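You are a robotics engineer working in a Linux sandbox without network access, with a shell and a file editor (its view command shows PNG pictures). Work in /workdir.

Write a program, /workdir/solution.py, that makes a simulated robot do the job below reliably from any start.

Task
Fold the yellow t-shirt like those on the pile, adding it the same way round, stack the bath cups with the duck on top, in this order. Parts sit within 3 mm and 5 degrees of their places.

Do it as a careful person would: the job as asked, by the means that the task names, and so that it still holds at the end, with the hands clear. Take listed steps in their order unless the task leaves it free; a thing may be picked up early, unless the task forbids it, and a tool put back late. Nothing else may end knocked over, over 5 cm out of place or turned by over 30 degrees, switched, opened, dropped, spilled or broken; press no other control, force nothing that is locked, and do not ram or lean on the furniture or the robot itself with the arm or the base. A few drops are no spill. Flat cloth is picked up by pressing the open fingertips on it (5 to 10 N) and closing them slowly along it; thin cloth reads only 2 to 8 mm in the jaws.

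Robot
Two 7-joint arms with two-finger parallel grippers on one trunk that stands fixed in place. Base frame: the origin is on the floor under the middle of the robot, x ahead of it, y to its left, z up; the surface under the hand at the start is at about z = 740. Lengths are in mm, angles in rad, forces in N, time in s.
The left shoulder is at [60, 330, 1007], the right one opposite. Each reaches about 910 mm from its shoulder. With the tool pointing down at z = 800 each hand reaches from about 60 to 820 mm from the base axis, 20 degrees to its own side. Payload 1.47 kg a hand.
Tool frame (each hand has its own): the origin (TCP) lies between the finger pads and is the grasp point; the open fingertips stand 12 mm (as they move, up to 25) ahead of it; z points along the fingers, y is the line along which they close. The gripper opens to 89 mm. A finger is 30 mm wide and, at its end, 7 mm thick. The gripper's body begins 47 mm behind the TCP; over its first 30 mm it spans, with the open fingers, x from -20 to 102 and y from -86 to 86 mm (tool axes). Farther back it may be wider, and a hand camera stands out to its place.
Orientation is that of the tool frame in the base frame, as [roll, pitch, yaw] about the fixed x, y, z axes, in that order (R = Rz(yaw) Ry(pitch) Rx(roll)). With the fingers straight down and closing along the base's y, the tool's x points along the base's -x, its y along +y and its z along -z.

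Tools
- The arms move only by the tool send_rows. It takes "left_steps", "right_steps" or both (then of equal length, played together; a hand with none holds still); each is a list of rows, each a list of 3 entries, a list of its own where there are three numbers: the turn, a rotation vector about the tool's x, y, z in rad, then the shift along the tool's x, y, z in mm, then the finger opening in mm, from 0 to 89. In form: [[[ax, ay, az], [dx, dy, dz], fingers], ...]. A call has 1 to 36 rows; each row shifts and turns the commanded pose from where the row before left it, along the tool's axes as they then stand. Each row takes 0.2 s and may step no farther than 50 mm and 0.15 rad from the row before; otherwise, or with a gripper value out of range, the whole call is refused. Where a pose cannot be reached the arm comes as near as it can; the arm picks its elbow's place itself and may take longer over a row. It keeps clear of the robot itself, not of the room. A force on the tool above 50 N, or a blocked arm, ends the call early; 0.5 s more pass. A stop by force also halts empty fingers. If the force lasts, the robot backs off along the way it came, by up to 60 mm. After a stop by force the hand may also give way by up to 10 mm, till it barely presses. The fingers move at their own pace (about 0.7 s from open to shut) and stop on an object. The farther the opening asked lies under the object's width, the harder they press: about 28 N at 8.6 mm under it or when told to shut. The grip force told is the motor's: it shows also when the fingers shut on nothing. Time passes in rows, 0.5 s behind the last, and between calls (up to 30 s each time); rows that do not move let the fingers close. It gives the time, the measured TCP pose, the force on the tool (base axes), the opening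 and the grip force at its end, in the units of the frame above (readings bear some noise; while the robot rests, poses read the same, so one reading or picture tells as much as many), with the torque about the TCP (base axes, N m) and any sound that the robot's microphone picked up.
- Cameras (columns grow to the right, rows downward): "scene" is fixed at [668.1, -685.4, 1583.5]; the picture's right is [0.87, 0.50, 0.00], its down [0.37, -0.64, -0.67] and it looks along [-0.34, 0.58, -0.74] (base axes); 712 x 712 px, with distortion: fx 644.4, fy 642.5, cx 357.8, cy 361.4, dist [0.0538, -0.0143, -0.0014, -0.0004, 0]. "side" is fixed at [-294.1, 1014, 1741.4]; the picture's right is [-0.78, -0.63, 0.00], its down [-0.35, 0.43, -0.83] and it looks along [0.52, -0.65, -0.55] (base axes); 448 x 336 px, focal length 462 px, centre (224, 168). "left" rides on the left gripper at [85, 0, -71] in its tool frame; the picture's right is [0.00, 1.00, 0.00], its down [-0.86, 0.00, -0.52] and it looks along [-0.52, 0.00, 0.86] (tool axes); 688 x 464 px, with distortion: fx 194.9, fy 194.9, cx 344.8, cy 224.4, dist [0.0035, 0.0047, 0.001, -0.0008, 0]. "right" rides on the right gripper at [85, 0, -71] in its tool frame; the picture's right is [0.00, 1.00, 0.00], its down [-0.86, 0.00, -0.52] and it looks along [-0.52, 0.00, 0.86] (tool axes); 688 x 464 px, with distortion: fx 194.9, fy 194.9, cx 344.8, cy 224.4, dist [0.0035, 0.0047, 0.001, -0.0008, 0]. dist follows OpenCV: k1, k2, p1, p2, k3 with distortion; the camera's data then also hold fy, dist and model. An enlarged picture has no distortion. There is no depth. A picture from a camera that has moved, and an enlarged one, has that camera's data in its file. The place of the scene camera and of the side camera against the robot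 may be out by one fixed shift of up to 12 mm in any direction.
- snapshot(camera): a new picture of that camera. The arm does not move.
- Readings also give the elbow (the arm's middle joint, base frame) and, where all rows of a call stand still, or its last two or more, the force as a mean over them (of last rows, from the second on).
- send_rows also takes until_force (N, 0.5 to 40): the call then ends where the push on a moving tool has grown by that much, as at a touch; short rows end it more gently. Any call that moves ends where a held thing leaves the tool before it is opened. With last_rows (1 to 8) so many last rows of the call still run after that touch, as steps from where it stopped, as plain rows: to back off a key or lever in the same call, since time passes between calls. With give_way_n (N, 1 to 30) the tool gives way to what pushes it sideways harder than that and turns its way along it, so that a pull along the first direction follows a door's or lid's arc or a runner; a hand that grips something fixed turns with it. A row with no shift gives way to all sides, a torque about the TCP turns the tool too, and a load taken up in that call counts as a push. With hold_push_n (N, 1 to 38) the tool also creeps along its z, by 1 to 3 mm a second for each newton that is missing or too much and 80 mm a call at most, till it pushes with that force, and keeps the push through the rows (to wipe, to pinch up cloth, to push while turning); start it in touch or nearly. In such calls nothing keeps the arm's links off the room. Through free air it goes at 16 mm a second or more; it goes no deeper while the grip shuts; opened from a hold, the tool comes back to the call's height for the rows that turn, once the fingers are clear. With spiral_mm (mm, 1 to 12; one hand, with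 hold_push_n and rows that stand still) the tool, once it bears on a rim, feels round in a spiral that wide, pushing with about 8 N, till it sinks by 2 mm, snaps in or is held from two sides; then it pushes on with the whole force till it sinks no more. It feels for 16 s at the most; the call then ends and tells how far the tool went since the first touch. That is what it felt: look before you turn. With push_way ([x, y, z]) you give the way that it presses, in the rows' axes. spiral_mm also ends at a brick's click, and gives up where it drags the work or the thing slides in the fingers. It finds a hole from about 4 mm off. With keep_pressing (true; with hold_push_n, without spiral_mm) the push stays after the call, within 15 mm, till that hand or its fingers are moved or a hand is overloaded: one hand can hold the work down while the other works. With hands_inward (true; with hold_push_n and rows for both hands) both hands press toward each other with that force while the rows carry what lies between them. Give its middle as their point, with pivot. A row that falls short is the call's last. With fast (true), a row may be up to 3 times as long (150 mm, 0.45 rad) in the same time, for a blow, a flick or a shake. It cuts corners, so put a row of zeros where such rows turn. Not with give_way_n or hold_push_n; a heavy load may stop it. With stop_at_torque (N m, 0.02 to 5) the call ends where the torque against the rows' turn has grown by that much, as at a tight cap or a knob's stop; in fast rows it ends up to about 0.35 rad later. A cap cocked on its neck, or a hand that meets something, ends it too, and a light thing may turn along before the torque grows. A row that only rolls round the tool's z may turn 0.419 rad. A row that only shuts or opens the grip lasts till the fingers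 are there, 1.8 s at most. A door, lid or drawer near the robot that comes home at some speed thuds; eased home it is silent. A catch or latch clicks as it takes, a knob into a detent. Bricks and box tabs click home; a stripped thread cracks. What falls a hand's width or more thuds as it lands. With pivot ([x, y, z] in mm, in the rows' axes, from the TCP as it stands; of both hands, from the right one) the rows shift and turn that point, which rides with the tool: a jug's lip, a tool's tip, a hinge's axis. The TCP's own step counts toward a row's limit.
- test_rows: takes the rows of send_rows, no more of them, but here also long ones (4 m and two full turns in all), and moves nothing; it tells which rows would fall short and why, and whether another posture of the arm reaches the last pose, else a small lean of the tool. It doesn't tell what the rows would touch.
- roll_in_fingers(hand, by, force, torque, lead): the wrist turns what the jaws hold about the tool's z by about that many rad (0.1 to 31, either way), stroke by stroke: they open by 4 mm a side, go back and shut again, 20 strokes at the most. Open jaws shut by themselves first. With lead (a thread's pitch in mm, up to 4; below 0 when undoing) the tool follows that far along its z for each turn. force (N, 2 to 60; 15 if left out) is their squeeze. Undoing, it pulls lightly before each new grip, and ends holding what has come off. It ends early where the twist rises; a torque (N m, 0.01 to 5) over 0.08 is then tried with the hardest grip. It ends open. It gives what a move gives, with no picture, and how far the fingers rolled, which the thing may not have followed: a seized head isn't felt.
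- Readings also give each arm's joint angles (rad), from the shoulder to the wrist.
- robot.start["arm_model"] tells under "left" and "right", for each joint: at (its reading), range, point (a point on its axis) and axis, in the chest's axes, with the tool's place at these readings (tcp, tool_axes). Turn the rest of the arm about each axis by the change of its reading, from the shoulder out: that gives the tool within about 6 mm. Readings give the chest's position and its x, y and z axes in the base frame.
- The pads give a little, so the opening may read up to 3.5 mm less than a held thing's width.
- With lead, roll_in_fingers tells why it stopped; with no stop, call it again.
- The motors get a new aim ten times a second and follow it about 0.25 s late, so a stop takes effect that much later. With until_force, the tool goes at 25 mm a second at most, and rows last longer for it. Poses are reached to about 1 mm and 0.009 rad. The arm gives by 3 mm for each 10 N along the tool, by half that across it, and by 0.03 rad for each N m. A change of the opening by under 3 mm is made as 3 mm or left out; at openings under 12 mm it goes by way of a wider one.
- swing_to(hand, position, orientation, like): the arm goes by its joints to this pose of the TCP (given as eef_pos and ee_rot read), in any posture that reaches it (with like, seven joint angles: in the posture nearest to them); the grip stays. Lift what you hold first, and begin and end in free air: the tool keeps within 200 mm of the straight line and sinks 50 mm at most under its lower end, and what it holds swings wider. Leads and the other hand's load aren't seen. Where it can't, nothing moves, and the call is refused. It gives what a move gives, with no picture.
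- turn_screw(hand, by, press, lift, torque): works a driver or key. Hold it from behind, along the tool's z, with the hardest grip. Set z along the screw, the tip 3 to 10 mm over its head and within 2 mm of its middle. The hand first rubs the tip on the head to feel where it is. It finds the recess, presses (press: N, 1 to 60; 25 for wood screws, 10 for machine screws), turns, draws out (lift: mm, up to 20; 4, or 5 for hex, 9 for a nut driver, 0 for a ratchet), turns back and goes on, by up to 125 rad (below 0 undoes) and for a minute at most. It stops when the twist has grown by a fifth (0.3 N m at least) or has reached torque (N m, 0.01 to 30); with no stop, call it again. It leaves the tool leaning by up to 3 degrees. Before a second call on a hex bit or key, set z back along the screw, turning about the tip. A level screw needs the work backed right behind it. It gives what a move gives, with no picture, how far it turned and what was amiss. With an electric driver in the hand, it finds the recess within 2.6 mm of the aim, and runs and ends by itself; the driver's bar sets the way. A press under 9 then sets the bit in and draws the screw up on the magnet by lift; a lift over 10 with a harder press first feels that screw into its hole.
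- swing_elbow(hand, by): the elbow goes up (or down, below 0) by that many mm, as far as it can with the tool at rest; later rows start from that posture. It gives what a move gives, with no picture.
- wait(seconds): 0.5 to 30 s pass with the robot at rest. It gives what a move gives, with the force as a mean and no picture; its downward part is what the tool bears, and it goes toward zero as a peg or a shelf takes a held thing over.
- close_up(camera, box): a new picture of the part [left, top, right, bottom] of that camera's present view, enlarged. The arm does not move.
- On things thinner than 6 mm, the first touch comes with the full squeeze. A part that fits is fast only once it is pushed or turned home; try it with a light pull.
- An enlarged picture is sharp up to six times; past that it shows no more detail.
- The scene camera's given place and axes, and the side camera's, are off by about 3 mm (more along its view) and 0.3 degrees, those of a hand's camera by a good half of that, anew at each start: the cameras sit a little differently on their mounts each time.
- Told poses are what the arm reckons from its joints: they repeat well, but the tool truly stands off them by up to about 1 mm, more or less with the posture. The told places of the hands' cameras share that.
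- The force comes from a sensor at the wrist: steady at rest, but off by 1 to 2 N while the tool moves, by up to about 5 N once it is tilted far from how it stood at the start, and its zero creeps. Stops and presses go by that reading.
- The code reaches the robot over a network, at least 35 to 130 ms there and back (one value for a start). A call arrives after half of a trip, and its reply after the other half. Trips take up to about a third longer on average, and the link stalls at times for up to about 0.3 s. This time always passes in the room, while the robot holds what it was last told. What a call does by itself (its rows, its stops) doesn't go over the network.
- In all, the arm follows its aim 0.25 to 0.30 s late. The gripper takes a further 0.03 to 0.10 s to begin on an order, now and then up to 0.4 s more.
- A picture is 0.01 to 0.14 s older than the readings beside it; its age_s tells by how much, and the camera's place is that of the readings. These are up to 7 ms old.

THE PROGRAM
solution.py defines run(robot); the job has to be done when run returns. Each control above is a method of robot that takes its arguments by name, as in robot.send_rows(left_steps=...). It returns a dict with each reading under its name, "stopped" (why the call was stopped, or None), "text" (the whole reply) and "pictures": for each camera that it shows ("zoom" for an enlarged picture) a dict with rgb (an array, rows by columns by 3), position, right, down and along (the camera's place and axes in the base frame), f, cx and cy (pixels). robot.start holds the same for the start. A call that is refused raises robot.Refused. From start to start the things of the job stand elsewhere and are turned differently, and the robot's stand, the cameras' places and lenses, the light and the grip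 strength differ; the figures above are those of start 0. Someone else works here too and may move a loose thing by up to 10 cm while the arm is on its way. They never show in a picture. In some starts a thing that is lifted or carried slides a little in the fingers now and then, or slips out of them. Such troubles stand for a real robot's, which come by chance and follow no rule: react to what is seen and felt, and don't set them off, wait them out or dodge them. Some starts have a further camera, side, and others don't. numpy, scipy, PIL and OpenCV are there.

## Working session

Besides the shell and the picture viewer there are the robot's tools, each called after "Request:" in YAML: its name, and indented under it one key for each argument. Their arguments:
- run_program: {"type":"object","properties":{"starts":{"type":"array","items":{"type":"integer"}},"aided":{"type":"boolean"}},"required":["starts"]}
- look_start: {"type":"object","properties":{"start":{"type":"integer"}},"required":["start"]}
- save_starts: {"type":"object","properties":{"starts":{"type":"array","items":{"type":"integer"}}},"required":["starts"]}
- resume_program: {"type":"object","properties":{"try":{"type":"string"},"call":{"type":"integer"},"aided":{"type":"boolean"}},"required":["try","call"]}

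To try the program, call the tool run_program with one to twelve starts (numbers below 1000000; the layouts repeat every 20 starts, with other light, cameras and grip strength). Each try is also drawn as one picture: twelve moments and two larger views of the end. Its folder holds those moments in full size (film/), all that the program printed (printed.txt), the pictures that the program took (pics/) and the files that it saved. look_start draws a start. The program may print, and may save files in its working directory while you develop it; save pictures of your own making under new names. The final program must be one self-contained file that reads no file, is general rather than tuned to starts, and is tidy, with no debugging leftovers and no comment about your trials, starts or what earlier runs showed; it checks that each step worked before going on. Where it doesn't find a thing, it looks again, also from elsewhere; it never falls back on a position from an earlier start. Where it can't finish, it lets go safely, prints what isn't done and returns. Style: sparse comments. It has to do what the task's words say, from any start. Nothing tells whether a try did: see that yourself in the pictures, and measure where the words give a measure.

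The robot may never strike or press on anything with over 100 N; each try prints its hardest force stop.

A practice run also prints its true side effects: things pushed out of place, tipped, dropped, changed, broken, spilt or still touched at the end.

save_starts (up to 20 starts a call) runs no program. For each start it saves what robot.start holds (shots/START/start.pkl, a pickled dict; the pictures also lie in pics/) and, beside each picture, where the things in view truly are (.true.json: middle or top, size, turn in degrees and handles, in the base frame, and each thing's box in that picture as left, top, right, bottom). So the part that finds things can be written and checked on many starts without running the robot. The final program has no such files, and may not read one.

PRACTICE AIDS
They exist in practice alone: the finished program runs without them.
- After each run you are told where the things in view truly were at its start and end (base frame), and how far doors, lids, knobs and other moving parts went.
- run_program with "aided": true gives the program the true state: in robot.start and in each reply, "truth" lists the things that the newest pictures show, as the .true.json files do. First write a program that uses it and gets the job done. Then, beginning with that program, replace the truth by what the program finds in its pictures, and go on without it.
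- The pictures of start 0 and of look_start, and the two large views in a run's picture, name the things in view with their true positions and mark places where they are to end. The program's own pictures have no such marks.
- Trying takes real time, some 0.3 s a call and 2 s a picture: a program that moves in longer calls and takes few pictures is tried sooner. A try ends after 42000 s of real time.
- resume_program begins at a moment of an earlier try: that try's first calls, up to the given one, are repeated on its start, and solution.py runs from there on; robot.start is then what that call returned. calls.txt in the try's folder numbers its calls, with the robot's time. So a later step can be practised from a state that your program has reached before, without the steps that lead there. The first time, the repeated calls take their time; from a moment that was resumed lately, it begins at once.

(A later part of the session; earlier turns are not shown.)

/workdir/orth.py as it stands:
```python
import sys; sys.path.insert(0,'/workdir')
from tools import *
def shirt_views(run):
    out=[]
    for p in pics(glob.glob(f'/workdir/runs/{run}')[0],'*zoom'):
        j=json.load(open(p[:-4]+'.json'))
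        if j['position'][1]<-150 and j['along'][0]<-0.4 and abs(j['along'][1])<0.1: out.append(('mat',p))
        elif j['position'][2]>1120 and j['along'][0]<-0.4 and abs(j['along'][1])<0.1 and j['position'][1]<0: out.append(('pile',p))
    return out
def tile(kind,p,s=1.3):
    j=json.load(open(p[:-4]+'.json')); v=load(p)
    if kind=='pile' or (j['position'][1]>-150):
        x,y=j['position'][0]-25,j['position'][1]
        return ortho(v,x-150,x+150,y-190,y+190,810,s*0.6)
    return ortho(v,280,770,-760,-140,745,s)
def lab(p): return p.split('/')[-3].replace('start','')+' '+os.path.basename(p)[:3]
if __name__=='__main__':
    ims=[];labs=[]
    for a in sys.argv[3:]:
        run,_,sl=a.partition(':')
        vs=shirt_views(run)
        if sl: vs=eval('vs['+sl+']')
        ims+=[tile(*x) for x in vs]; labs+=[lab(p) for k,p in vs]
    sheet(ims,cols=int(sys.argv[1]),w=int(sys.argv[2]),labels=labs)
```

Request:
run_program:
  starts: [0,1,2,3,4,5,6,7,8,10,13,17]
  aided: true

```text
start 0: the program ran to its end; ended at 287 s after 137 calls; force stops 0; side effects: none; picture: runs/030_start0/film.png
truly, at the start (base frame, mm): yellow t-shirt middle [416.0, -413.0, 762.0], its own corners (two of the hem, then the upper outer ends) [[443.0, -366.0, 742.0], [473.0, -426.0, 742.0], [445.0, -461.0, 741.0], [350.0, -334.0, 741.0]], the middle of its top edge [423.0, -442.0, 770.0], 28% lying open; orange bath cup middle [378.0, 224.0, 756.0], turned 90.0 degrees; green bath cup middle [700.0, 110.0, 756.0], turned 119.0 degrees; teal bath cup middle [620.0, 116.0, 756.0], turned 79.0 degrees; blue bath cup middle [422.0, 141.0, 756.0], turned 116.0 degrees; purple bath cup middle [639.0, 215.0, 756.0], turned 89.0 degrees; toy duck middle [564.0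, 225.0, 760.0], turned -34.0 degrees; pump spout middle [484.0, 685.0, 751.0], turned 10.0 degrees; pump spout middle [488.0, 603.0, 751.0], turned 25.0 degrees; red square bottle middle [485.0, 525.0, 792.0], turned -87.0 degrees; pump spout middle [478.0, 768.0, 751.0], turned -15.0 degrees; bottle caddy middle [590.0, 710.0, 757.0], turned -90.0 degrees; blue square bottle middle [575.0, 525.0, 792.0], turned -84.0 degrees; folded pink t-shirt middle [453.0, -49.0, 790.0], turned -110.0 degrees; folded cream t-shirt middle [451.0, -65.0, 770.0], turned -108.0 degrees; screw collar middle [474.0, 848.0, 748.0], turned 90.0 degrees
truly, at the end (base frame, mm): yellow t-shirt middle [448.0, -35.0, 812.0], its own corners (two of the hem, then the upper outer ends) [[507.0, -23.0, 805.0], [484.0, -93.0, 803.0], [488.0, -24.0, 816.0], [457.0, -55.0, 810.0]], the middle of its top edge [546.0, -70.0, 796.0], 33% lying open; orange bath cup middle [378.0, 224.0, 756.0], turned 90.0 degrees; green bath cup middle [700.0, 110.0, 756.0], turned 119.0 degrees; teal bath cup middle [620.0, 116.0, 756.0], turned 79.0 degrees; blue bath cup middle [422.0, 141.0, 756.0], turned 116.0 degrees; purple bath cup middle [639.0, 215.0, 756.0], turned 89.0 degrees; toy duck middle [564.0, 225.0, 760.0], turned -34.0 degrees; red bath cup middle [500.0, 130.0, 756.0], turned 90.0 degrees; red square bottle middle [485.0, 525.0, 792.0], turned -87.0 degrees; folded pink t-shirt middle [453.0, -49.0, 790.0], turned -110.0 degrees
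Not done: the shirt is not folded on the pile and the cups are not stacked: practice stop

start 1: the program ran to its end; ended at 464 s after 238 calls; force stops 0; side effects: none; picture: runs/030_start1/film.png
truly, at the start (base frame, mm): yellow t-shirt middle [412.0, -392.0, 773.0], its own corners (two of the hem, then the upper outer ends) [[467.0, -362.0, 742.0], [420.0, -375.0, 742.0], [335.0, -342.0, 744.0], [445.0, -494.0, 741.0]], the middle of its top edge [334.0, -435.0, 750.0], 24% lying open; orange bath cup middle [372.0, 194.0, 756.0], turned 104.0 degrees; green bath cup middle [765.0, 19.0, 756.0], turned 73.0 degrees; teal bath cup middle [551.0, 220.0, 756.0], turned 121.0 degrees; blue bath cup middle [417.0, 119.0, 756.0], turned 86.0 degrees; purple bath cup middle [690.0, 151.0, 756.0], turned 95.0 degrees; toy duck middle [459.0, 225.0, 760.0], turned -58.0 degrees; red bath cup middle [500.0, 130.0, 756.0], turned 90.0 degrees; folded pink t-shirt middle [585.0, -51.0, 790.0], turned -88.0 degrees; folded cream t-shirt middle [589.0, -56.0, 770.0], turned -87.0 degrees; folded blue t-shirt middle [594.0, -52.0, 750.0], turned -89.0 degrees
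truly, at the end (base frame, mm): yellow t-shirt middle [562.0, -53.0, 812.0], its own corners (two of the hem, then the upper outer ends) [[618.0, -24.0, 804.0], [642.0, -79.0, 806.0], [596.0, -13.0, 819.0], [565.0, -87.0, 809.0]], the middle of its top edge [661.0, -48.0, 802.0], 28% lying open; orange bath cup middle [500.0, 130.0, 786.0], turned 75.0 degrees; green bath cup middle [501.0, 130.0, 816.0], turned -37.0 degrees; teal bath cup middle [500.0, 131.0, 846.0], turned 59.0 degrees; blue bath cup middle [500.0, 130.0, 876.0], turned -159.0 degrees; purple bath cup middle [500.0, 130.0, 906.0], turned 57.0 degrees; toy duck middle [501.0, 131.0, 943.0], turned -152.0 degrees; red bath cup middle [500.0, 130.0, 756.0], turned 90.0 degrees; red square bottle middle [485.0, 525.0, 792.0], turned -87.0 degrees

start 2: the program ran to its end; ended at 604 s after 304 calls; force stops 0; side effects: none; picture: runs/030_start2/film.png
truly, at the start (base frame, mm): yellow t-shirt middle [416.0, -413.0, 762.0], its own corners (two of the hem, then the upper outer ends) [[443.0, -366.0, 742.0], [473.0, -426.0, 742.0], [445.0, -461.0, 741.0], [350.0, -334.0, 741.0]], the middle of its top edge [423.0, -442.0, 770.0], 28% lying open; orange bath cup middle [366.0, 196.0, 756.0], turned 90.0 degrees; green bath cup middle [710.0, 124.0, 756.0], turned 62.0 degrees; teal bath cup middle [582.0, 116.0, 756.0], turned 69.0 degrees; blue bath cup middle [384.0, 113.0, 756.0], turned 103.0 degrees; purple bath cup middle [748.0, 238.0, 756.0], turned 107.0 degrees; toy duck middle [571.0, 234.0, 760.0], turned -64.0 degrees; red bath cup middle [500.0, 130.0, 756.0], turned 90.0 degrees; folded pink t-shirt middle [483.0, -39.0, 790.0], turned -81.0 degrees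; folded cream t-shirt middle [488.0, -41.0, 770.0], turned -80.0 degrees; folded blue t-shirt middle [492.0, -35.0, 750.0], turned -83.0 degrees; red square bottle middle [485.0, 525.0, 792.0], turned -87.0 degrees; blue square bottle middle [575.0, 525.0, 792.0], turned -84.0 degrees
truly, at the end (base frame, mm): yellow t-shirt middle [472.0, -31.0, 812.0], its own corners (two of the hem, then the upper outer ends) [[546.0, 35.0, 809.0], [540.0, -83.0, 804.0], [495.0, -7.0, 812.0], [490.0, -54.0, 815.0]], the middle of its top edge [564.0, -5.0, 802.0], 31% lying open; orange bath cup middle [500.0, 130.0, 786.0], turned 19.0 degrees; green bath cup middle [500.0, 130.0, 816.0], turned 26.0 degrees; teal bath cup middle [500.0, 130.0, 846.0], turned -19.0 degrees; blue bath cup middle [500.0, 130.0, 876.0], turned 60.0 degrees; purple bath cup middle [500.0, 130.0, 906.0], turned 61.0 degrees; toy duck middle [500.0, 129.0, 943.0], turned -142.0 degrees; red bath cup middle [500.0, 130.0, 756.0], turned 90.0 degrees; red square bottle middle [485.0, 525.0, 792.0], turned -87.0 degrees; folded pink t-shirt middle [484.0, -39.0, 790.0], turned -81.0 degrees

start 3: the program ran to its end; ended at 334 s after 150 calls; force stops 0; side effects: none; picture: runs/030_start3/film.png
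truly, at the start (base frame, mm): yellow t-shirt middle [412.0, -392.0, 773.0], its own corners (two of the hem, then the upper outer ends) [[467.0, -362.0, 742.0], [420.0, -375.0, 742.0], [335.0, -342.0, 744.0], [445.0, -494.0, 741.0]], the middle of its top edge [334.0, -435.0, 750.0], 24% lying open; orange bath cup middle [359.0, 221.0, 756.0], turned 93.0 degrees; green bath cup middle [628.0, 88.0, 756.0], turned 115.0 degrees; teal bath cup middle [581.0, 168.0, 756.0], turned 91.0 degrees; blue bath cup middle [407.0, 0.0, 756.0], turned 62.0 degrees; purple bath cup middle [688.0, 217.0, 756.0], turned 122.0 degrees; toy duck middle [465.0, 208.0, 760.0], turned -59.0 degrees; red bath cup middle [500.0, 130.0, 756.0], turned 90.0 degrees; folded pink t-shirt middle [580.0, -60.0, 790.0], turned -100.0 degrees; folded cream t-shirt middle [580.0, -75.0, 770.0], turned -99.0 degrees; folded blue t-shirt middle [586.0, -71.0, 750.0], turned -102.0 degrees; red square bottle middle [485.0, 525.0, 792.0], turned -87.0 degrees
truly, at the end (base frame, mm): yellow t-shirt middle [517.0, -276.0, 756.0], its own corners (two of the hem, then the upper outer ends) [[489.0, -348.0, 761.0], [572.0, -357.0, 757.0], [498.0, -305.0, 752.0], [529.0, -278.0, 761.0]], the middle of its top edge [534.0, -365.0, 742.0], 28% lying open; orange bath cup middle [359.0, 221.0, 756.0], turned 93.0 degrees; green bath cup middle [628.0, 88.0, 756.0], turned 115.0 degrees; teal bath cup middle [581.0, 168.0, 756.0], turned 91.0 degrees; blue bath cup middle [407.0, 0.0, 756.0], turned 62.0 degrees; purple bath cup middle [688.0, 217.0, 756.0], turned 122.0 degrees; toy duck middle [465.0, 208.0, 760.0], turned -59.0 degrees; red bath cup middle [500.0, 130.0, 756.0], turned 90.0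 degrees; red square bottle middle [485.0, 525.0, 792.0], turned -87.0 degrees
Not done: the shirt is not folded on the pile and the cups are not stacked: a fold has gone wrong

start 4: the program ran to its end; ended at 569 s after 278 calls; force stops 0; side effects: none; picture: runs/030_start4/film.png
truly, at the start (base frame, mm): yellow t-shirt middle [416.0, -413.0, 762.0], its own corners (two of the hem, then the upper outer ends) [[443.0, -366.0, 742.0], [473.0, -426.0, 742.0], [445.0, -461.0, 741.0], [350.0, -334.0, 741.0]], the middle of its top edge [423.0, -442.0, 770.0], 28% lying open; orange bath cup middle [377.0, 214.0, 756.0], turned 86.0 degrees; green bath cup middle [702.0, 131.0, 756.0], turned 101.0 degrees; teal bath cup middle [588.0, 145.0, 756.0], turned 63.0 degrees; blue bath cup middle [388.0, 123.0, 756.0], turned 73.0 degrees; purple bath cup middle [635.0, 222.0, 756.0], turned 109.0 degrees; toy duck middle [561.0, 224.0, 760.0], turned -44.0 degrees; pump spout middle [484.0, 685.0, 751.0], turned 10.0 degrees; pump spout middle [488.0, 603.0, 751.0], turned 25.0 degrees; red square bottle middle [485.0, 525.0, 792.0], turned -87.0 degrees; pump spout middle [478.0, 768.0, 751.0], turned -15.0 degrees; bottle caddy middle [590.0, 710.0, 757.0], turned -90.0 degrees; blue square bottle middle [575.0, 525.0, 792.0], turned -84.0 degrees; folded pink t-shirt middle [507.0, -43.0, 790.0], turned -103.0 degrees; folded cream t-shirt middle [506.0, -59.0, 770.0], turned -102.0 degrees; screw collar middle [474.0, 848.0, 748.0], turned 90.0 degrees
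truly, at the end (base frame, mm): yellow t-shirt middle [501.0, -44.0, 811.0], its own corners (two of the hem, then the upper outer ends) [[598.0, 20.0, 795.0], [501.0, -105.0, 802.0], [523.0, -32.0, 815.0], [524.0, -78.0, 807.0]], the middle of its top edge [595.0, -76.0, 796.0], 35% lying open; orange bath cup middle [500.0, 130.0, 786.0], turned 60.0 degrees; green bath cup middle [500.0, 130.0, 816.0], turned 66.0 degrees; teal bath cup middle [500.0, 130.0, 846.0], turned 44.0 degrees; blue bath cup middle [500.0, 131.0, 876.0], turned -78.0 degrees; purple bath cup middle [500.0, 130.0, 906.0], turned 67.0 degrees; toy duck middle [500.0, 130.0, 943.0], turned -142.0 degrees; red bath cup middle [500.0, 130.0, 756.0], turned 90.0 degrees; red square bottle middle [485.0, 525.0, 792.0], turned -87.0 degrees; folded pink t-shirt middle [507.0, -43.0, 790.0], turned -103.0 degrees

start 5: the program ran to its end; ended at 495 s after 247 calls; force stops 0; side effects: none; picture: runs/030_start5/film.png
truly, at the start (base frame, mm): yellow t-shirt middle [424.0, -397.0, 762.0], its own corners (two of the hem, then the upper outer ends) [[397.0, -444.0, 742.0], [367.0, -384.0, 742.0], [395.0, -349.0, 741.0], [491.0, -475.0, 741.0]], the middle of its top edge [417.0, -368.0, 770.0], 28% lying open; orange bath cup middle [377.0, 227.0, 756.0], turned 95.0 degrees; green bath cup middle [631.0, 156.0, 756.0], turned 115.0 degrees; teal bath cup middle [535.0, 222.0, 756.0], turned 95.0 degrees; blue bath cup middle [409.0, 121.0, 756.0], turned 70.0 degrees; purple bath cup middle [738.0, 130.0, 756.0], turned 113.0 degrees; toy duck middle [464.0, 231.0, 760.0], turned -61.0 degrees; red bath cup middle [500.0, 130.0, 756.0], turned 90.0 degrees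; folded pink t-shirt middle [608.0, -113.0, 790.0], turned -109.0 degrees; folded cream t-shirt middle [607.0, -129.0, 770.0], turned -108.0 degrees; folded blue t-shirt middle [614.0, -125.0, 750.0], turned -110.0 degrees; red square bottle middle [485.0, 525.0, 792.0], turned -87.0 degrees; blue square bottle middle [575.0, 525.0, 792.0], turned -84.0 degrees
truly, at the end (base frame, mm): yellow t-shirt middle [599.0, -104.0, 812.0], its own corners (two of the hem, then the upper outer ends) [[694.0, -63.0, 802.0], [618.0, -150.0, 807.0], [641.0, -91.0, 812.0], [617.0, -131.0, 806.0]], the middle of its top edge [697.0, -140.0, 800.0], 32% lying open; orange bath cup middle [500.0, 130.0, 786.0], turned 56.0 degrees; green bath cup middle [501.0, 130.0, 816.0], turned 76.0 degrees; teal bath cup middle [501.0, 130.0, 846.0], turned 19.0 degrees; blue bath cup middle [500.0, 130.0, 876.0], turned 56.0 degrees; purple bath cup middle [500.0, 130.0, 906.0], turned 76.0 degrees; toy duck middle [501.0, 130.0, 943.0], turned -150.0 degrees; red bath cup middle [500.0, 130.0, 756.0], turned 90.0 degrees; red square bottle middle [485.0, 525.0, 792.0], turned -87.0 degrees

start 6: the program ran to its end; ended at 196 s after 88 calls; force stops 0; side effects: none; picture: runs/030_start6/film.png
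truly, at the start (base frame, mm): yellow t-shirt middle [424.0, -397.0, 762.0], its own corners (two of the hem, then the upper outer ends) [[397.0, -444.0, 742.0], [367.0, -384.0, 742.0], [395.0, -349.0, 741.0], [491.0, -475.0, 741.0]], the middle of its top edge [417.0, -368.0, 770.0], 28% lying open; orange bath cup middle [362.0, 220.0, 756.0], turned 88.0 degrees; green bath cup middle [649.0, 159.0, 756.0], turned 100.0 degrees; teal bath cup middle [578.0, 204.0, 756.0], turned 92.0 degrees; blue bath cup middle [401.0, 141.0, 756.0], turned 75.0 degrees; purple bath cup middle [756.0, 105.0, 756.0], turned 80.0 degrees; toy duck middle [441.0, 224.0, 760.0], turned -63.0 degrees; red bath cup middle [500.0, 130.0, 756.0], turned 90.0 degrees; folded pink t-shirt middle [468.0, -34.0, 790.0], turned -72.0 degrees; folded cream t-shirt middle [472.0, -36.0, 770.0], turned -71.0 degrees; folded blue t-shirt middle [476.0, -28.0, 750.0], turned -74.0 degrees; red square bottle middle [485.0, 525.0, 792.0], turned -87.0 degrees
truly, at the end (base frame, mm): yellow t-shirt middle [523.0, -369.0, 748.0], its own corners (two of the hem, then the upper outer ends) [[466.0, -223.0, 762.0], [497.0, -205.0, 764.0], [530.0, -449.0, 756.0], [569.0, -430.0, 763.0]], the middle of its top edge [570.0, -519.0, 742.0], 51% lying open; orange bath cup middle [362.0, 220.0, 756.0], turned 88.0 degrees; green bath cup middle [649.0, 159.0, 756.0], turned 100.0 degrees; teal bath cup middle [578.0, 204.0, 756.0], turned 92.0 degrees; blue bath cup middle [401.0, 141.0, 756.0], turned 75.0 degrees; purple bath cup middle [756.0, 105.0, 756.0], turned 80.0 degrees; toy duck middle [441.0, 224.0, 760.0], turned -63.0 degrees; red bath cup middle [500.0, 130.0, 756.0], turned 90.0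 degrees; red square bottle middle [485.0, 525.0, 792.0], turned -87.0 degrees; folded pink t-shirt middle [468.0, -34.0, 790.0], turned -72.0 degrees; blue square bottle middle [575.0, 525.0, 792.0], turned -84.0 degrees; folded cream t-shirt middle [472.0, -36.0, 770.0], turned -71.0 degrees
Not done: the shirt is not folded on the pile and the cups are not stacked: the cloth is not in the fingers

start 7: the program ran to its end; ended at 441 s after 233 calls; force stops 0; side effects: none; picture: runs/030_start7/film.png
truly, at the start (base frame, mm): yellow t-shirt middle [416.0, -413.0, 762.0], its own corners (two of the hem, then the upper outer ends) [[443.0, -366.0, 742.0], [473.0, -426.0, 742.0], [445.0, -461.0, 741.0], [350.0, -335.0, 741.0]], the middle of its top edge [423.0, -442.0, 770.0], 28% lying open; orange bath cup middle [362.0, 230.0, 756.0], turned 77.0 degrees; green bath cup middle [700.0, 58.0, 756.0], turned 115.0 degrees; teal bath cup middle [660.0, 145.0, 756.0], turned 56.0 degrees; blue bath cup middle [400.0, 129.0, 756.0], turned 122.0 degrees; purple bath cup middle [762.0, 142.0, 756.0], turned 81.0 degrees; toy duck middle [508.0, 230.0, 760.0], turned -73.0 degrees; red bath cup middle [500.0, 130.0, 756.0], turned 90.0 degrees; folded pink t-shirt middle [507.0, -108.0, 790.0], turned -98.0 degrees; folded cream t-shirt middle [508.0, -121.0, 770.0], turned -97.0 degrees; folded blue t-shirt middle [514.0, -117.0, 750.0], turned -100.0 degrees
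truly, at the end (base frame, mm): yellow t-shirt middle [500.0, -99.0, 812.0], its own corners (two of the hem, then the upper outer ends) [[586.0, -41.0, 802.0], [518.0, -162.0, 802.0], [536.0, -81.0, 817.0], [521.0, -127.0, 814.0]], the middle of its top edge [600.0, -110.0, 800.0], 32% lying open; orange bath cup middle [500.0, 130.0, 786.0], turned 43.0 degrees; green bath cup middle [500.0, 130.0, 816.0], turned 85.0 degrees; teal bath cup middle [500.0, 130.0, 846.0], turned 20.0 degrees; blue bath cup middle [500.0, 130.0, 876.0], turned 121.0 degrees; purple bath cup middle [500.0, 130.0, 906.0], turned 44.0 degrees; toy duck middle [500.0, 130.0, 943.0], turned -142.0 degrees; red bath cup middle [500.0, 130.0, 756.0], turned 90.0 degrees; red square bottle middle [485.0, 525.0, 792.0], turned -87.0 degrees

start 8: the program ran to its end; ended at 344 s after 156 calls; force stops 0; side effects: none; picture: runs/030_start8/film.png
truly, at the start (base frame, mm): yellow t-shirt middle [428.0, -417.0, 773.0], its own corners (two of the hem, then the upper outer ends) [[373.0, -448.0, 742.0], [420.0, -435.0, 742.0], [505.0, -468.0, 744.0], [396.0, -316.0, 741.0]], the middle of its top edge [506.0, -375.0, 750.0], 24% lying open; orange bath cup middle [371.0, 202.0, 756.0], turned 109.0 degrees; green bath cup middle [692.0, 129.0, 756.0], turned 59.0 degrees; teal bath cup middle [538.0, 202.0, 756.0], turned 91.0 degrees; blue bath cup middle [355.0, 70.0, 756.0], turned 123.0 degrees; purple bath cup middle [603.0, 135.0, 756.0], turned 67.0 degrees; toy duck middle [457.0, 217.0, 760.0], turned -61.0 degrees; red bath cup middle [500.0, 130.0, 756.0], turned 90.0 degrees; folded pink t-shirt middle [562.0, -34.0, 790.0], turned -74.0 degrees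; folded cream t-shirt middle [567.0, -36.0, 770.0], turned -73.0 degrees; folded blue t-shirt middle [571.0, -28.0, 750.0], turned -75.0 degrees
truly, at the end (base frame, mm): yellow t-shirt middle [558.0, -37.0, 811.0], its own corners (two of the hem, then the upper outer ends) [[608.0, 42.0, 805.0], [624.0, -82.0, 805.0], [582.0, -5.0, 810.0], [593.0, -58.0, 809.0]], the middle of its top edge [658.0, -20.0, 793.0], 31% lying open; orange bath cup middle [371.0, 202.0, 756.0], turned 109.0 degrees; green bath cup middle [692.0, 129.0, 756.0], turned 59.0 degrees; teal bath cup middle [538.0, 202.0, 756.0], turned 91.0 degrees; blue bath cup middle [355.0, 70.0, 756.0], turned 123.0 degrees; purple bath cup middle [603.0, 135.0, 756.0], turned 67.0 degrees; toy duck middle [457.0, 217.0, 760.0], turned -61.0 degrees; red bath cup middle [500.0, 130.0, 756.0], turned 90.0 degrees; red square bottle middle [485.0, 525.0, 792.0], turned -87.0 degrees
Not done: the shirt is not folded on the pile and the cups are not stacked: practice stop

start 10: the program ran to its end; ended at 431 s after 231 calls; force stops 0; side effects: none; picture: runs/030_start10/film.png
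truly, at the start (base frame, mm): yellow t-shirt middle [416.0, -413.0, 762.0], its own corners (two of the hem, then the upper outer ends) [[443.0, -366.0, 742.0], [473.0, -426.0, 742.0], [445.0, -461.0, 741.0], [350.0, -334.0, 741.0]], the middle of its top edge [423.0, -442.0, 770.0], 28% lying open; orange bath cup middle [351.0, 214.0, 756.0], turned 96.0 degrees; green bath cup middle [759.0, 122.0, 756.0], turned 88.0 degrees; teal bath cup middle [625.0, 151.0, 756.0], turned 63.0 degrees; blue bath cup middle [391.0, 25.0, 756.0], turned 72.0 degrees; purple bath cup middle [611.0, 245.0, 756.0], turned 89.0 degrees; toy duck middle [506.0, 208.0, 760.0], turned -74.0 degrees; red bath cup middle [500.0, 130.0, 756.0], turned 90.0 degrees; folded pink t-shirt middle [622.0, -58.0, 790.0], turned -129.0 degrees; folded cream t-shirt middle [617.0, -63.0, 770.0], turned -128.0 degrees; folded blue t-shirt middle [625.0, -61.0, 750.0], turned -131.0 degrees; red square bottle middle [485.0, 525.0, 792.0], turned -87.0 degrees
truly, at the end (base frame, mm): yellow t-shirt middle [602.0, -48.0, 812.0], its own corners (two of the hem, then the upper outer ends) [[689.0, -80.0, 807.0], [603.0, -135.0, 805.0], [634.0, -42.0, 813.0], [582.0, -82.0, 807.0]], the middle of its top edge [685.0, -103.0, 802.0], 29% lying open; orange bath cup middle [500.0, 130.0, 786.0], turned 65.0 degrees; green bath cup middle [500.0, 130.0, 816.0], turned 51.0 degrees; teal bath cup middle [500.0, 130.0, 846.0], turned 63.0 degrees; blue bath cup middle [500.0, 130.0, 876.0], turned 62.0 degrees; purple bath cup middle [500.0, 130.0, 906.0], turned 45.0 degrees; toy duck middle [501.0, 130.0, 943.0], turned 31.0 degrees; red bath cup middle [501.0, 130.0, 756.0], turned 90.0 degrees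; red square bottle middle [485.0, 525.0, 792.0], turned -87.0 degrees

start 13: the program ran to its end; ended at 284 s after 116 calls; force stops 0; side effects: none; picture: runs/030_start13/film.png
truly, at the start (base frame, mm): yellow t-shirt middle [428.0, -417.0, 773.0], its own corners (two of the hem, then the upper outer ends) [[373.0, -448.0, 742.0], [420.0, -435.0, 742.0], [505.0, -468.0, 744.0], [396.0, -316.0, 741.0]], the middle of its top edge [506.0, -375.0, 750.0], 24% lying open; orange bath cup middle [365.0, 206.0, 756.0], turned 76.0 degrees; green bath cup middle [593.0, 29.0, 756.0], turned 89.0 degrees; teal bath cup middle [562.0, 226.0, 756.0], turned 74.0 degrees; blue bath cup middle [375.0, 56.0, 756.0], turned 87.0 degrees; purple bath cup middle [674.0, 176.0, 756.0], turned 99.0 degrees; toy duck middle [479.0, 216.0, 760.0], turned -55.0 degrees; folded pink t-shirt middle [603.0, -121.0, 790.0], turned -105.0 degrees; folded cream t-shirt middle [602.0, -138.0, 770.0], turned -104.0 degrees; red bath cup middle [500.0, 130.0, 756.0], turned 90.0 degrees; folded blue t-shirt middle [608.0, -133.0, 750.0], turned -107.0 degrees
truly, at the end (base frame, mm): yellow t-shirt middle [518.0, -416.0, 748.0], its own corners (two of the hem, then the upper outer ends) [[476.0, -249.0, 751.0], [493.0, -269.0, 749.0], [498.0, -494.0, 757.0], [550.0, -493.0, 767.0]], the middle of its top edge [540.0, -570.0, 742.0], 51% lying open; orange bath cup middle [365.0, 206.0, 756.0], turned 76.0 degrees; green bath cup middle [593.0, 29.0, 756.0], turned 89.0 degrees; teal bath cup middle [562.0, 226.0, 756.0], turned 74.0 degrees; blue bath cup middle [375.0, 56.0, 756.0], turned 87.0 degrees; purple bath cup middle [674.0, 176.0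, 756.0], turned 99.0 degrees; toy duck middle [479.0, 216.0, 760.0], turned -55.0 degrees; red bath cup middle [500.0, 130.0, 756.0], turned 90.0 degrees; red square bottle middle [485.0, 525.0, 792.0], turned -87.0 degrees; blue square bottle middle [575.0, 525.0, 792.0], turned -84.0 degrees; folded pink t-shirt middle [603.0, -121.0, 790.0], turned -105.0 degrees
Not done: the shirt is not folded on the pile and the cups are not stacked: the cloth is not in the fingers

start 17: the program ran to its end; ended at 351 s after 129 calls; force stops 0; side effects: none; picture: runs/030_start17/film.png
truly, at the start (base frame, mm): yellow t-shirt middle [428.0, -417.0, 773.0], its own corners (two of the hem, then the upper outer ends) [[373.0, -448.0, 742.0], [420.0, -435.0, 742.0], [505.0, -468.0, 744.0], [396.0, -316.0, 741.0]], the middle of its top edge [506.0, -375.0, 750.0], 24% lying open; orange bath cup middle [351.0, 202.0, 756.0], turned 92.0 degrees; green bath cup middle [699.0, 92.0, 756.0], turned 90.0 degrees; teal bath cup middle [575.0, 125.0, 756.0], turned 82.0 degrees; blue bath cup middle [358.0, 88.0, 756.0], turned 109.0 degrees; purple bath cup middle [647.0, 216.0, 756.0], turned 111.0 degrees; toy duck middle [511.0, 235.0, 760.0], turned -69.0 degrees; folded pink t-shirt middle [484.0, -69.0, 790.0], turned -112.0 degrees; folded cream t-shirt middle [482.0, -84.0, 770.0], turned -111.0 degrees; folded blue t-shirt middle [489.0, -79.0, 750.0], turned -113.0 degrees; red square bottle middle [485.0, 525.0, 792.0], turned -87.0 degrees; pump spout middle [484.0, 685.0, 751.0], turned 10.0 degrees; pump spout middle [488.0, 603.0, 751.0], turned 25.0 degrees; blue square bottle middle [575.0, 525.0, 792.0], turned -84.0 degrees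; pump spout middle [478.0, 768.0, 751.0], turned -15.0 degrees; bottle caddy middle [590.0, 710.0, 757.0], turned -90.0 degrees
truly, at the end (base frame, mm): yellow t-shirt middle [533.0, -405.0, 745.0], its own corners (two of the hem, then the upper outer ends) [[395.0, -265.0, 742.0], [571.0, -240.0, 753.0], [719.0, -453.0, 754.0], [350.0, -500.0, 741.0]], the middle of its top edge [559.0, -549.0, 742.0], 90% lying open; orange bath cup middle [351.0, 202.0, 756.0], turned 92.0 degrees; green bath cup middle [699.0, 92.0, 756.0], turned 90.0 degrees; teal bath cup middle [575.0, 125.0, 756.0], turned 82.0 degrees; blue bath cup middle [358.0, 88.0, 756.0], turned 109.0 degrees; purple bath cup middle [647.0, 216.0, 756.0], turned 111.0 degrees; toy duck middle [511.0, 235.0, 760.0], turned -69.0 degrees; red bath cup middle [500.0, 130.0, 756.0], turned 90.0 degrees; red square bottle middle [485.0, 525.0, 792.0], turned -87.0 degrees
Not done: the shirt is not folded on the pile and the cups are not stacked: the shirt could not be spread
```

```bash
cd /workdir; for d in runs/030_*; do echo "== ${d#runs/} $(tail -1 $d/calls.txt | cut -d' ' -f2)s"; grep -E "#|NOT ARR|STOP" $d/log.txt | grep -vE "measure|# survey|grasp|seat|# off|outline|far end|stretched" | sed -E 's/  # //; s/, / /g; s/ f\[[^]]*\]//g; s/^spread ([0-9.]+) (None|\[[^]]*\]) ([0-9]+)[0-9]{3} (.)[a-z]+.*/sp \1 A\3 \4/; s/^side (-?1) ([0-9.]+) .*/side \1 \2/' | cut -c1-120 | tr '\n' '|'; echo; done; python3 orth.py 4 380 $(for s in 0 1 2 4 5 7 8 10; do echo 030_start$s:-1:; done)
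```

```text
== 030_start0 287.1s
sp 0 A27 F|sp 0.94 A63 F|flat? 0.94 [6.19 5.08 8.66 7.88] 89668|sp 0.94 A89 F|sp 0.93 A88 T|flat? 0.94 [3.23 13 5.3 0.58] 93788|side 1 0.94|side -1 0.96|box [527 -371] 98 [159 344] 0.94 False|dragged 140 157 0.24|box [520 -299] 98 [159 174] 0.93 False|on pile [4.55 -9.42] [12 5.82] out 7.32 motif [-1.94 -13] fill 0.98 0.0 -1.15|on pile [5.73 -15] [14 7.62] out 8.3 motif [-0.6 -8.83] fill 0.98 0.0 1.72|step 5 the shirt does not lie neatly on the pile|step 0 practice stop|
== 030_start1 463.9s
sp 0 A23 F|sp 0.95 A64 T|flat? 0.89 [31 22 4.27 11] 82576|sp 0.89 A82 F|sp 0.96 A91 T|drift right [0.13 0.32 0.3 -0.04 -0.35 0.27 0.16]|flat? 0.95 [7.7 1.71 3.17 7.16] 91544|side 1 0.95|side -1 0.96|box [529 -391] 111 [146 337] 0.92 False|dragged 170 191 3.2|box [494 -293] 109 [145 166] 0.95 False|on pile [0.28 9.77] [-7.36 14] out 7.97 motif [-4.75 -9.72] fill 0.97 1188 -1.72|on pile [2.22 6.12] [-6.93 14] out 6.07 motif [-5.0 -2.89] fill 0.98 1208 0.57|trouble the green cup is not as expected|
== 030_start10 431.4s
sp 0 A26 F|sp 0.92 A62 T|sp 0.92 A86 T|flat? 0.95 [7.28 6.19 4.1 3.8] 92920|side 1 0.95|side -1 0.96|box [507 -372] 100 [145 339] 0.96 False|dragged 135 159 3.54|box [497 -303] 102 [146 166] 0.95 False|on pile [-13 4.63] [-11 9.98] out 9.43 motif [-1.13 -8.89] fill 0.96 0.0 -1.15|on pile [-12 0.55] [-9.03 12] out 9.58 motif [-0.32 -0.52] fill 0.95 0.0 0.0|
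== 030_start13 283.9s
sp 0 A21 F|sp 0.9 A59 F|sp 0.95 A65 F|sp 0.94 A67 F|drift right [0.12 0.32 0.3 -0.04 -0.34 0.26 0.15]|sp 0.83 A77 T|flat? 0.95 [6.37 3.68 2.05 2.8] 91492|side 1 0.95|side -1 0.95|box [526 -420] 98 [153 337] 0.9 False|step 3 the cloth is not in the fingers|box [524 -415] 97 [153 335] 0.9 False|step 3 the cloth is not in the fingers|[3716|279.9] NOT ARRIVED L[ 429 -277 1047] y3.24 l0.28 o29.6 R[ 565 -254 1039] y3.25 l0.05 o29.9 e-452|[3719|283.9] NOT ARRIVED L[ 365  268 1056] y3.27 l0.24 o29.9 R[ 569 -435 1079] y3.27 l0.00 o29.9 e-500|
== 030_start17 351.2s
sp 0 A20 F|sp 0 A35 F|sp 0.9 A55 F|sp 0.88 A73 F|sp 0.88 A80 T|drift right [0.15 0.38 0.36 -0.04 -0.42 0.32 0.17]|sp 0.91 A84 T|flat? 0.93 [27 18 16 7.85] 84928|sp 0.93 A84 F|sp 0.89 A81 T|flat? 0.89 [52 33 9.82 6.81] 83240|sp 0.89 A83 F|sp 0.91 A83 T|step 0 the shirt could not be spread|
== 030_start2 604.2s
sp 0 A26 F|sp 0.93 A62 F|sp 0.9 A72 T|sp 0.94 A61 F|flat? 0.87 [36 22 11 17] 81464|sp 0.87 A81 F|drift right [0.14 0.33 0.32 -0.05 -0.37 0.28 0.16]|sp 0.96 A89 T|flat? 0.96 [7.1 8.43 2.31 1.73] 92040|side 1 0.95|side -1 0.95|box [529 -373] 103 [161 344] 0.93 False|dragged 150 163 -5.63|box [512 -299] 104 [165 168] 0.92 False|on pile [4.45 -4.78] [12 4.59] out 9.07 motif [-0.55 -8.19] fill 0.98 668 2.29|on pile [3.38 -7.03] [11 6.4] out 8.15 motif [2.0 -4.52] fill 0.98 396 1.72|trouble the orange cup is not as expected|trouble the teal cup is not as expected|trouble the teal cup is not as expected|trouble the blue cup is not as expected|trouble the blue cup is not as expected|
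== 030_start3 334.4s
sp 0 A23 F|sp 0 A38 F|trouble the cloth is not in the fingers|sp 0 A20 F|sp 0 A38 F|drift right [0.19 0.42 0.41 -0.06 -0.47 0.36 0.18]|sp 0.96 A56 T|flat? 0.9 [8.75 15 7.8 16] 84020|sp 0.9 A84 F|sp 0.95 A87 T|flat? 0.96 [1.38 7.08 5.96 9.6] 89236|side 1 0.96|side -1 0.96|box [525 -374] 105 [160 332] 0.9 False|dragged 145 168 16|step 3 the cloth is not in the fingers|box [521 -287] 103 [161 179] 0.9 False|step 3 a fold has gone wrong|
== 030_start4 568.8s
sp 0 A26 F|sp 0 A32 F|sp 0.89 A55 F|sp 0.87 A72 T|flat? 0.92 [6.94 4.24 14 11] 85760|sp 0.92 A85 F|drift right [0.12 0.31 0.29 -0.03 -0.34 0.25 0.15]|sp 0.9 A83 T|flat? 0.96 [9.64 3.07 7.79 4.72] 91872|side 1 0.96|side -1 0.96|box [524 -367] 102 [158 343] 0.92 False|dragged 140 156 -12|box [491 -299] 98 [170 178] 0.85 False|on pile [-9.99 -8.32] [7.96 4.9] out 4.85 motif [2.74 -13] fill 0.96 2688 -2.29|on pile [-11 -8.32] [8.89 8.09] out 4.72 motif [0.53 -13] fill 0.95 2656 -1.72|
== 030_start5 494.6s
sp 0 A25 F|sp 0.93 A63 F|sp 0.91 A85 T|flat? 0.94 [26 6.51 5.95 1.57] 89428|sp 0.94 A89 F|drift right [0.13 0.34 0.33 -0.03 -0.37 0.27 0.17]|sp 0.95 A91 T|flat? 0.95 [2.93 6.73 2.44 2.62] 91692|side 1 0.95|side -1 0.96|box [525 -415] 101 [151 341] 0.93 False|dragged 170 185 -5.38|box [506 -317] 104 [160 168] 0.92 False|on pile [3.51 -5.98] [0.14 5.88] out 5.45 motif [-7.19 -11] fill 0.98 280 1.15|on pile [4.92 -9.77] [1.81 8.37] out 7.65 motif [-4.72 -6.88] fill 0.98 260 0.0|
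== 030_start6 195.6s
sp 0 A25 F|sp 0.95 A67 F|flat? 0.86 [19 36 7.19 41] 81340|sp 0.86 A81 F|flat? 0.96 [11 7.25 9.57 5.36] 90472|side 1 0.96|side -1 0.96|box [519 -374] 105 [152 340] 0.92 False|step 3 the cloth is not in the fingers|box [518 -369] 106 [152 337] 0.92 False|step 3 the cloth is not in the fingers|[2377|192.5] NOT ARRIVED L[ 400 -245 1047] y3.40 l0.15 o30.0 R[ 536 -204 1036] y3.40 l0.07 o29.6 e-468|[2380|195.6] NOT ARRIVED L[ 367  269 1051] y3.42 l0.11 o30.0 R[ 569 -432 1081] y3.42 l0.00 o29.6 e-528|
== 030_start7 440.7s
sp 0 A26 F|sp 0.95 A64 F|sp 0.91 A86 T|flat? 0.95 [6.36 6.09 23 5.25] 91900|side 1 0.95|side -1 0.96|box [528 -421] 103 [152 343] 0.92 False|dragged 160 173 4.28|box [514 -334] 102 [159 167] 0.91 False|on pile [2.28 -4.88] [13 2.16] out 6.27 motif [-2.87 -14] fill 0.98 0.0 1.15|on pile [3.67 -7.45] [11 6.11] out 5.35 motif [2.26 -10] fill 0.98 0.0 1.15|
== 030_start8 343.8s
sp 0 A21 F|sp 0.93 A60 T|sp 0.93 A68 F|sp 0.94 A70 F|sp 0.89 A84 T|drift right [0.14 0.34 0.32 -0.05 -0.37 0.28 0.16]|flat? 0.94 [3.58 12 3.9 6.63] 92712|side 1 0.94|side -1 0.96|box [520 -362] 101 [158 342] 0.94 False|dragged 135 149 -2.85|box [505 -301] 101 [161 169] 0.92 False|on pile [-4.0 -9.34] [-1.84 4.21] out 5.0 motif [-4.84 -14] fill 0.99 1152 -1.72|on pile [-4.2 -11] [-0.44 6.14] out 5.95 motif [-3.86 -14] fill 0.99 1156 -1.72|step 5 the shirt does not lie neatly on the pile|step 0 practice stop|
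```

View /workdir/v/a.jpg

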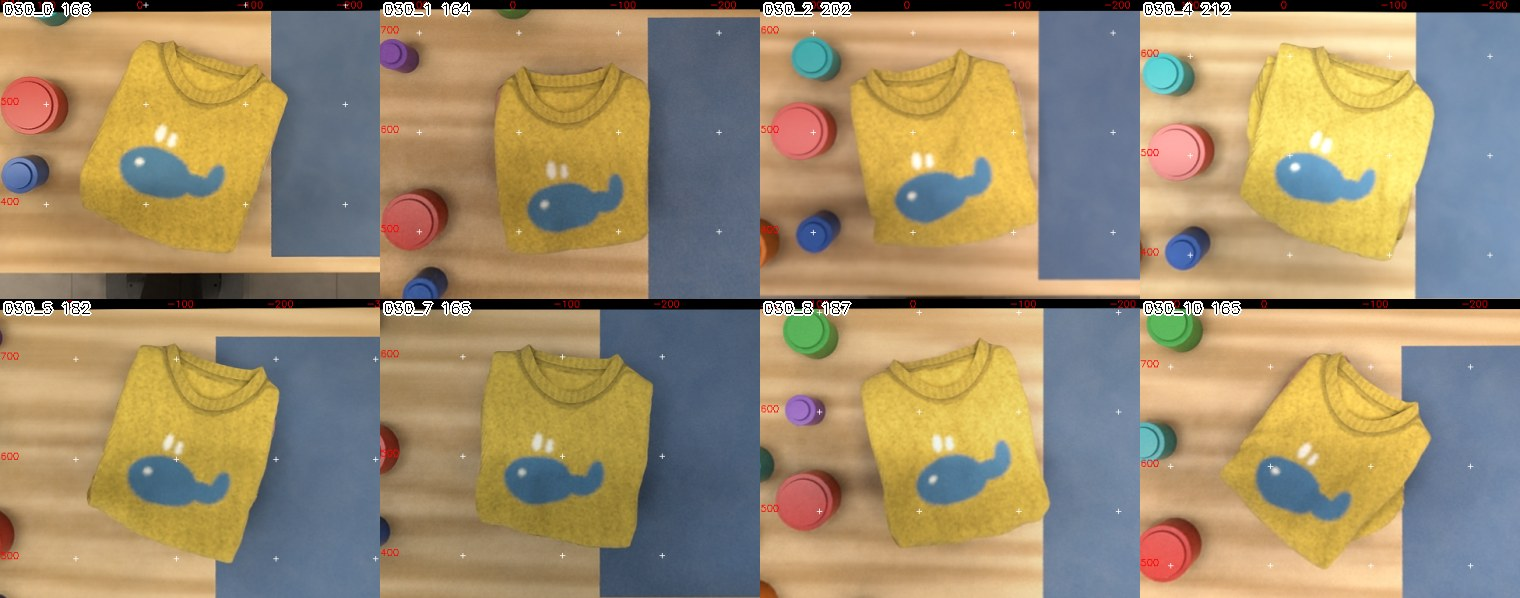

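```bash
cd /workdir && for s in 3 6 13 4 10 1; do echo "== $s"; grep -E "outline|pinch|box|dragged" runs/030_start$s/log.txt | grep -B1 -A4 -m1 "# box" | cut -c1-170; done; python3 orth.py 5 300 030_start3:-6: 030_start6:-6:-2 030_start13:-6:-2 030_start17:3:
```

```text
== 3
  # outline [[-72, 87], [-72, 87], [-71, 85], [-60, 81], [-56, 75], [-52, 75]] [[-12, 332], [26, 332], [-17, 83], [16, 100]]
  # box [525, -374] 105 [160, 332] 0.9 False
[3929|320.4] pinch L[ 426 -241  746] y3.40 l0.42 o1.2 f[-0.4  0.3  0.1] R[ 544 -209  744] y3.40 l0.20 o4.0 f[-0.6  0.   1. ] e-495
  # dragged 145 168 16
  # outline [[-73, 86], [-74, 84], [-74, 80]] [[-40, 42], [39, 14], [-21, 82], [16, 101]]
  # box [521, -287] 103 [161, 179] 0.9 False
== 6
  # outline [[-77, 70], [-80, 72], [-80, 73], [-76, 71], [-65, 68], [-54, 64]] [[-17, 332], [24, 335], [-17, 93], [25, 99]]
  # box [519, -374] 105 [152, 340] 0.92 False
[2226|175.3] pinch L[ 419 -236  746] y3.40 l0.42 o0.0 f[ 0.4  0.3 -0.2] R[ 537 -205  744] y3.40 l0.20 o4.0 f[-0.1 -0.2  1.6] e-498
  # outline [[-79, 68], [-84, 68], [-85, 68], [-83, 65], [-74, 62], [-62, 58]] [[-24, 328], [10, 335], [-19, 91], [23, 100]]
  # box [518, -369] 106 [152, 337] 0.92 False
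[2343|189.5] pinch L[ 417 -234  746] y3.42 l0.42 o0.0 f[ 0.1  0.3 -0.1] R[ 533 -200  744] y3.42 l0.20 o3.6 f[ 0.  -0.2  1.2] e-493
== 13
  # outline [[-73, 77], [-71, 80], [-67, 81], [-65, 70], [-62, 60], [-60, 56]] [[-9.84, 344], [2.41, 323], [-29, 97], [21, 88]]
  # box [526, -420] 98 [153, 337] 0.9 False
[3570|262.0] pinch L[ 444 -274  748] y3.29 l0.42 o4.4 f[ 0.1 -0.6  1.8] R[ 563 -255  742] y3.29 l0.20 o0.0 f[-0.4  0.2 -0.2] e-489
  # outline [[-72, 77], [-69, 82], [-66, 85], [-61, 73], [-58, 64], [-56, 61]] [[-6.27, 342], [6.96, 320], [-27, 97], [24, 89]]
  # box [524, -415] 97 [153, 335] 0.9 False
[3681|276.7] pinch L[ 444 -268  748] y3.27 l0.42 o4.8 f[ 0.  -0.5  1.2] R[ 565 -253  742] y3.26 l0.20 o0.0 f[-0.3  0.1 -0.2] e-481
== 4
  # outline [[-67, 86], [-67, 91], [-67, 91], [-64, 86], [-57, 79], [-58, 75]] [[-25, 351], [54, 335], [-13, 100], [26, 100]]
  # box [524, -367] 102 [158, 343] 0.92 False
[3969|313.5] pinch L[ 432 -222  748] y3.34 l0.42 o2.4 f[ 0.7  0.5 -0.1] R[ 552 -198  743] y3.35 l0.20 o2.0 f[ 0.1 -0.4  0.3] e-458
  # dragged 140 156 -12
  # outline [[-75, 83], [-75, 87], [-76, 88]] [[-30, 9.14], [55, 22], [-16, 100], [28, 99]]
  # box [491, -299] 98 [170, 178] 0.85 False
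== 10
  # outline [[-72, 72], [-72, 73], [-67, 76], [-65, 76], [-61, 74], [-60, 69]] [[-1.5, 347], [42, 341], [-9.0, 102], [40, 98]]
  # box [507, -372] 100 [145, 339] 0.96 False
[2480|191.5] pinch L[ 419 -227  746] y3.32 l0.42 o2.3 f[0.2 0.  0.6] R[ 539 -206  743] y3.32 l0.21 o3.6 f[-0.4 -0.3  0.9] e-487
  # dragged 135 159 3.54
  # outline [[-73, 71], [-73, 74], [-76, 73]] [[-7.54, 8.44], [45, 12], [-10, 101], [46, 95]]
  # box [497, -303] 102 [146, 166] 0.95 False
== 1
  # outline [[-66, 77], [-67, 78], [-63, 80], [-59, 78], [-54, 75], [-51, 71]] [[1.06, 342], [24, 341], [-27, 91], [36, 107]]
  # box [529, -391] 111 [146, 337] 0.92 False
[2479|205.3] pinch L[ 416 -265  746] y3.50 l0.42 o2.3 f[-0.4  0.2  0.7] R[ 531 -222  743] y3.50 l0.20 o3.2 f[ 0.3 -0.8  0.9] e-472
  # dragged 170 191 3.2
  # outline [[-69, 75], [-71, 77], [-69, 75]] [[-11, 8.67], [13, 3.5], [-31, 90], [39, 108]]
  # box [494, -293] 109 [145, 166] 0.95 False
```

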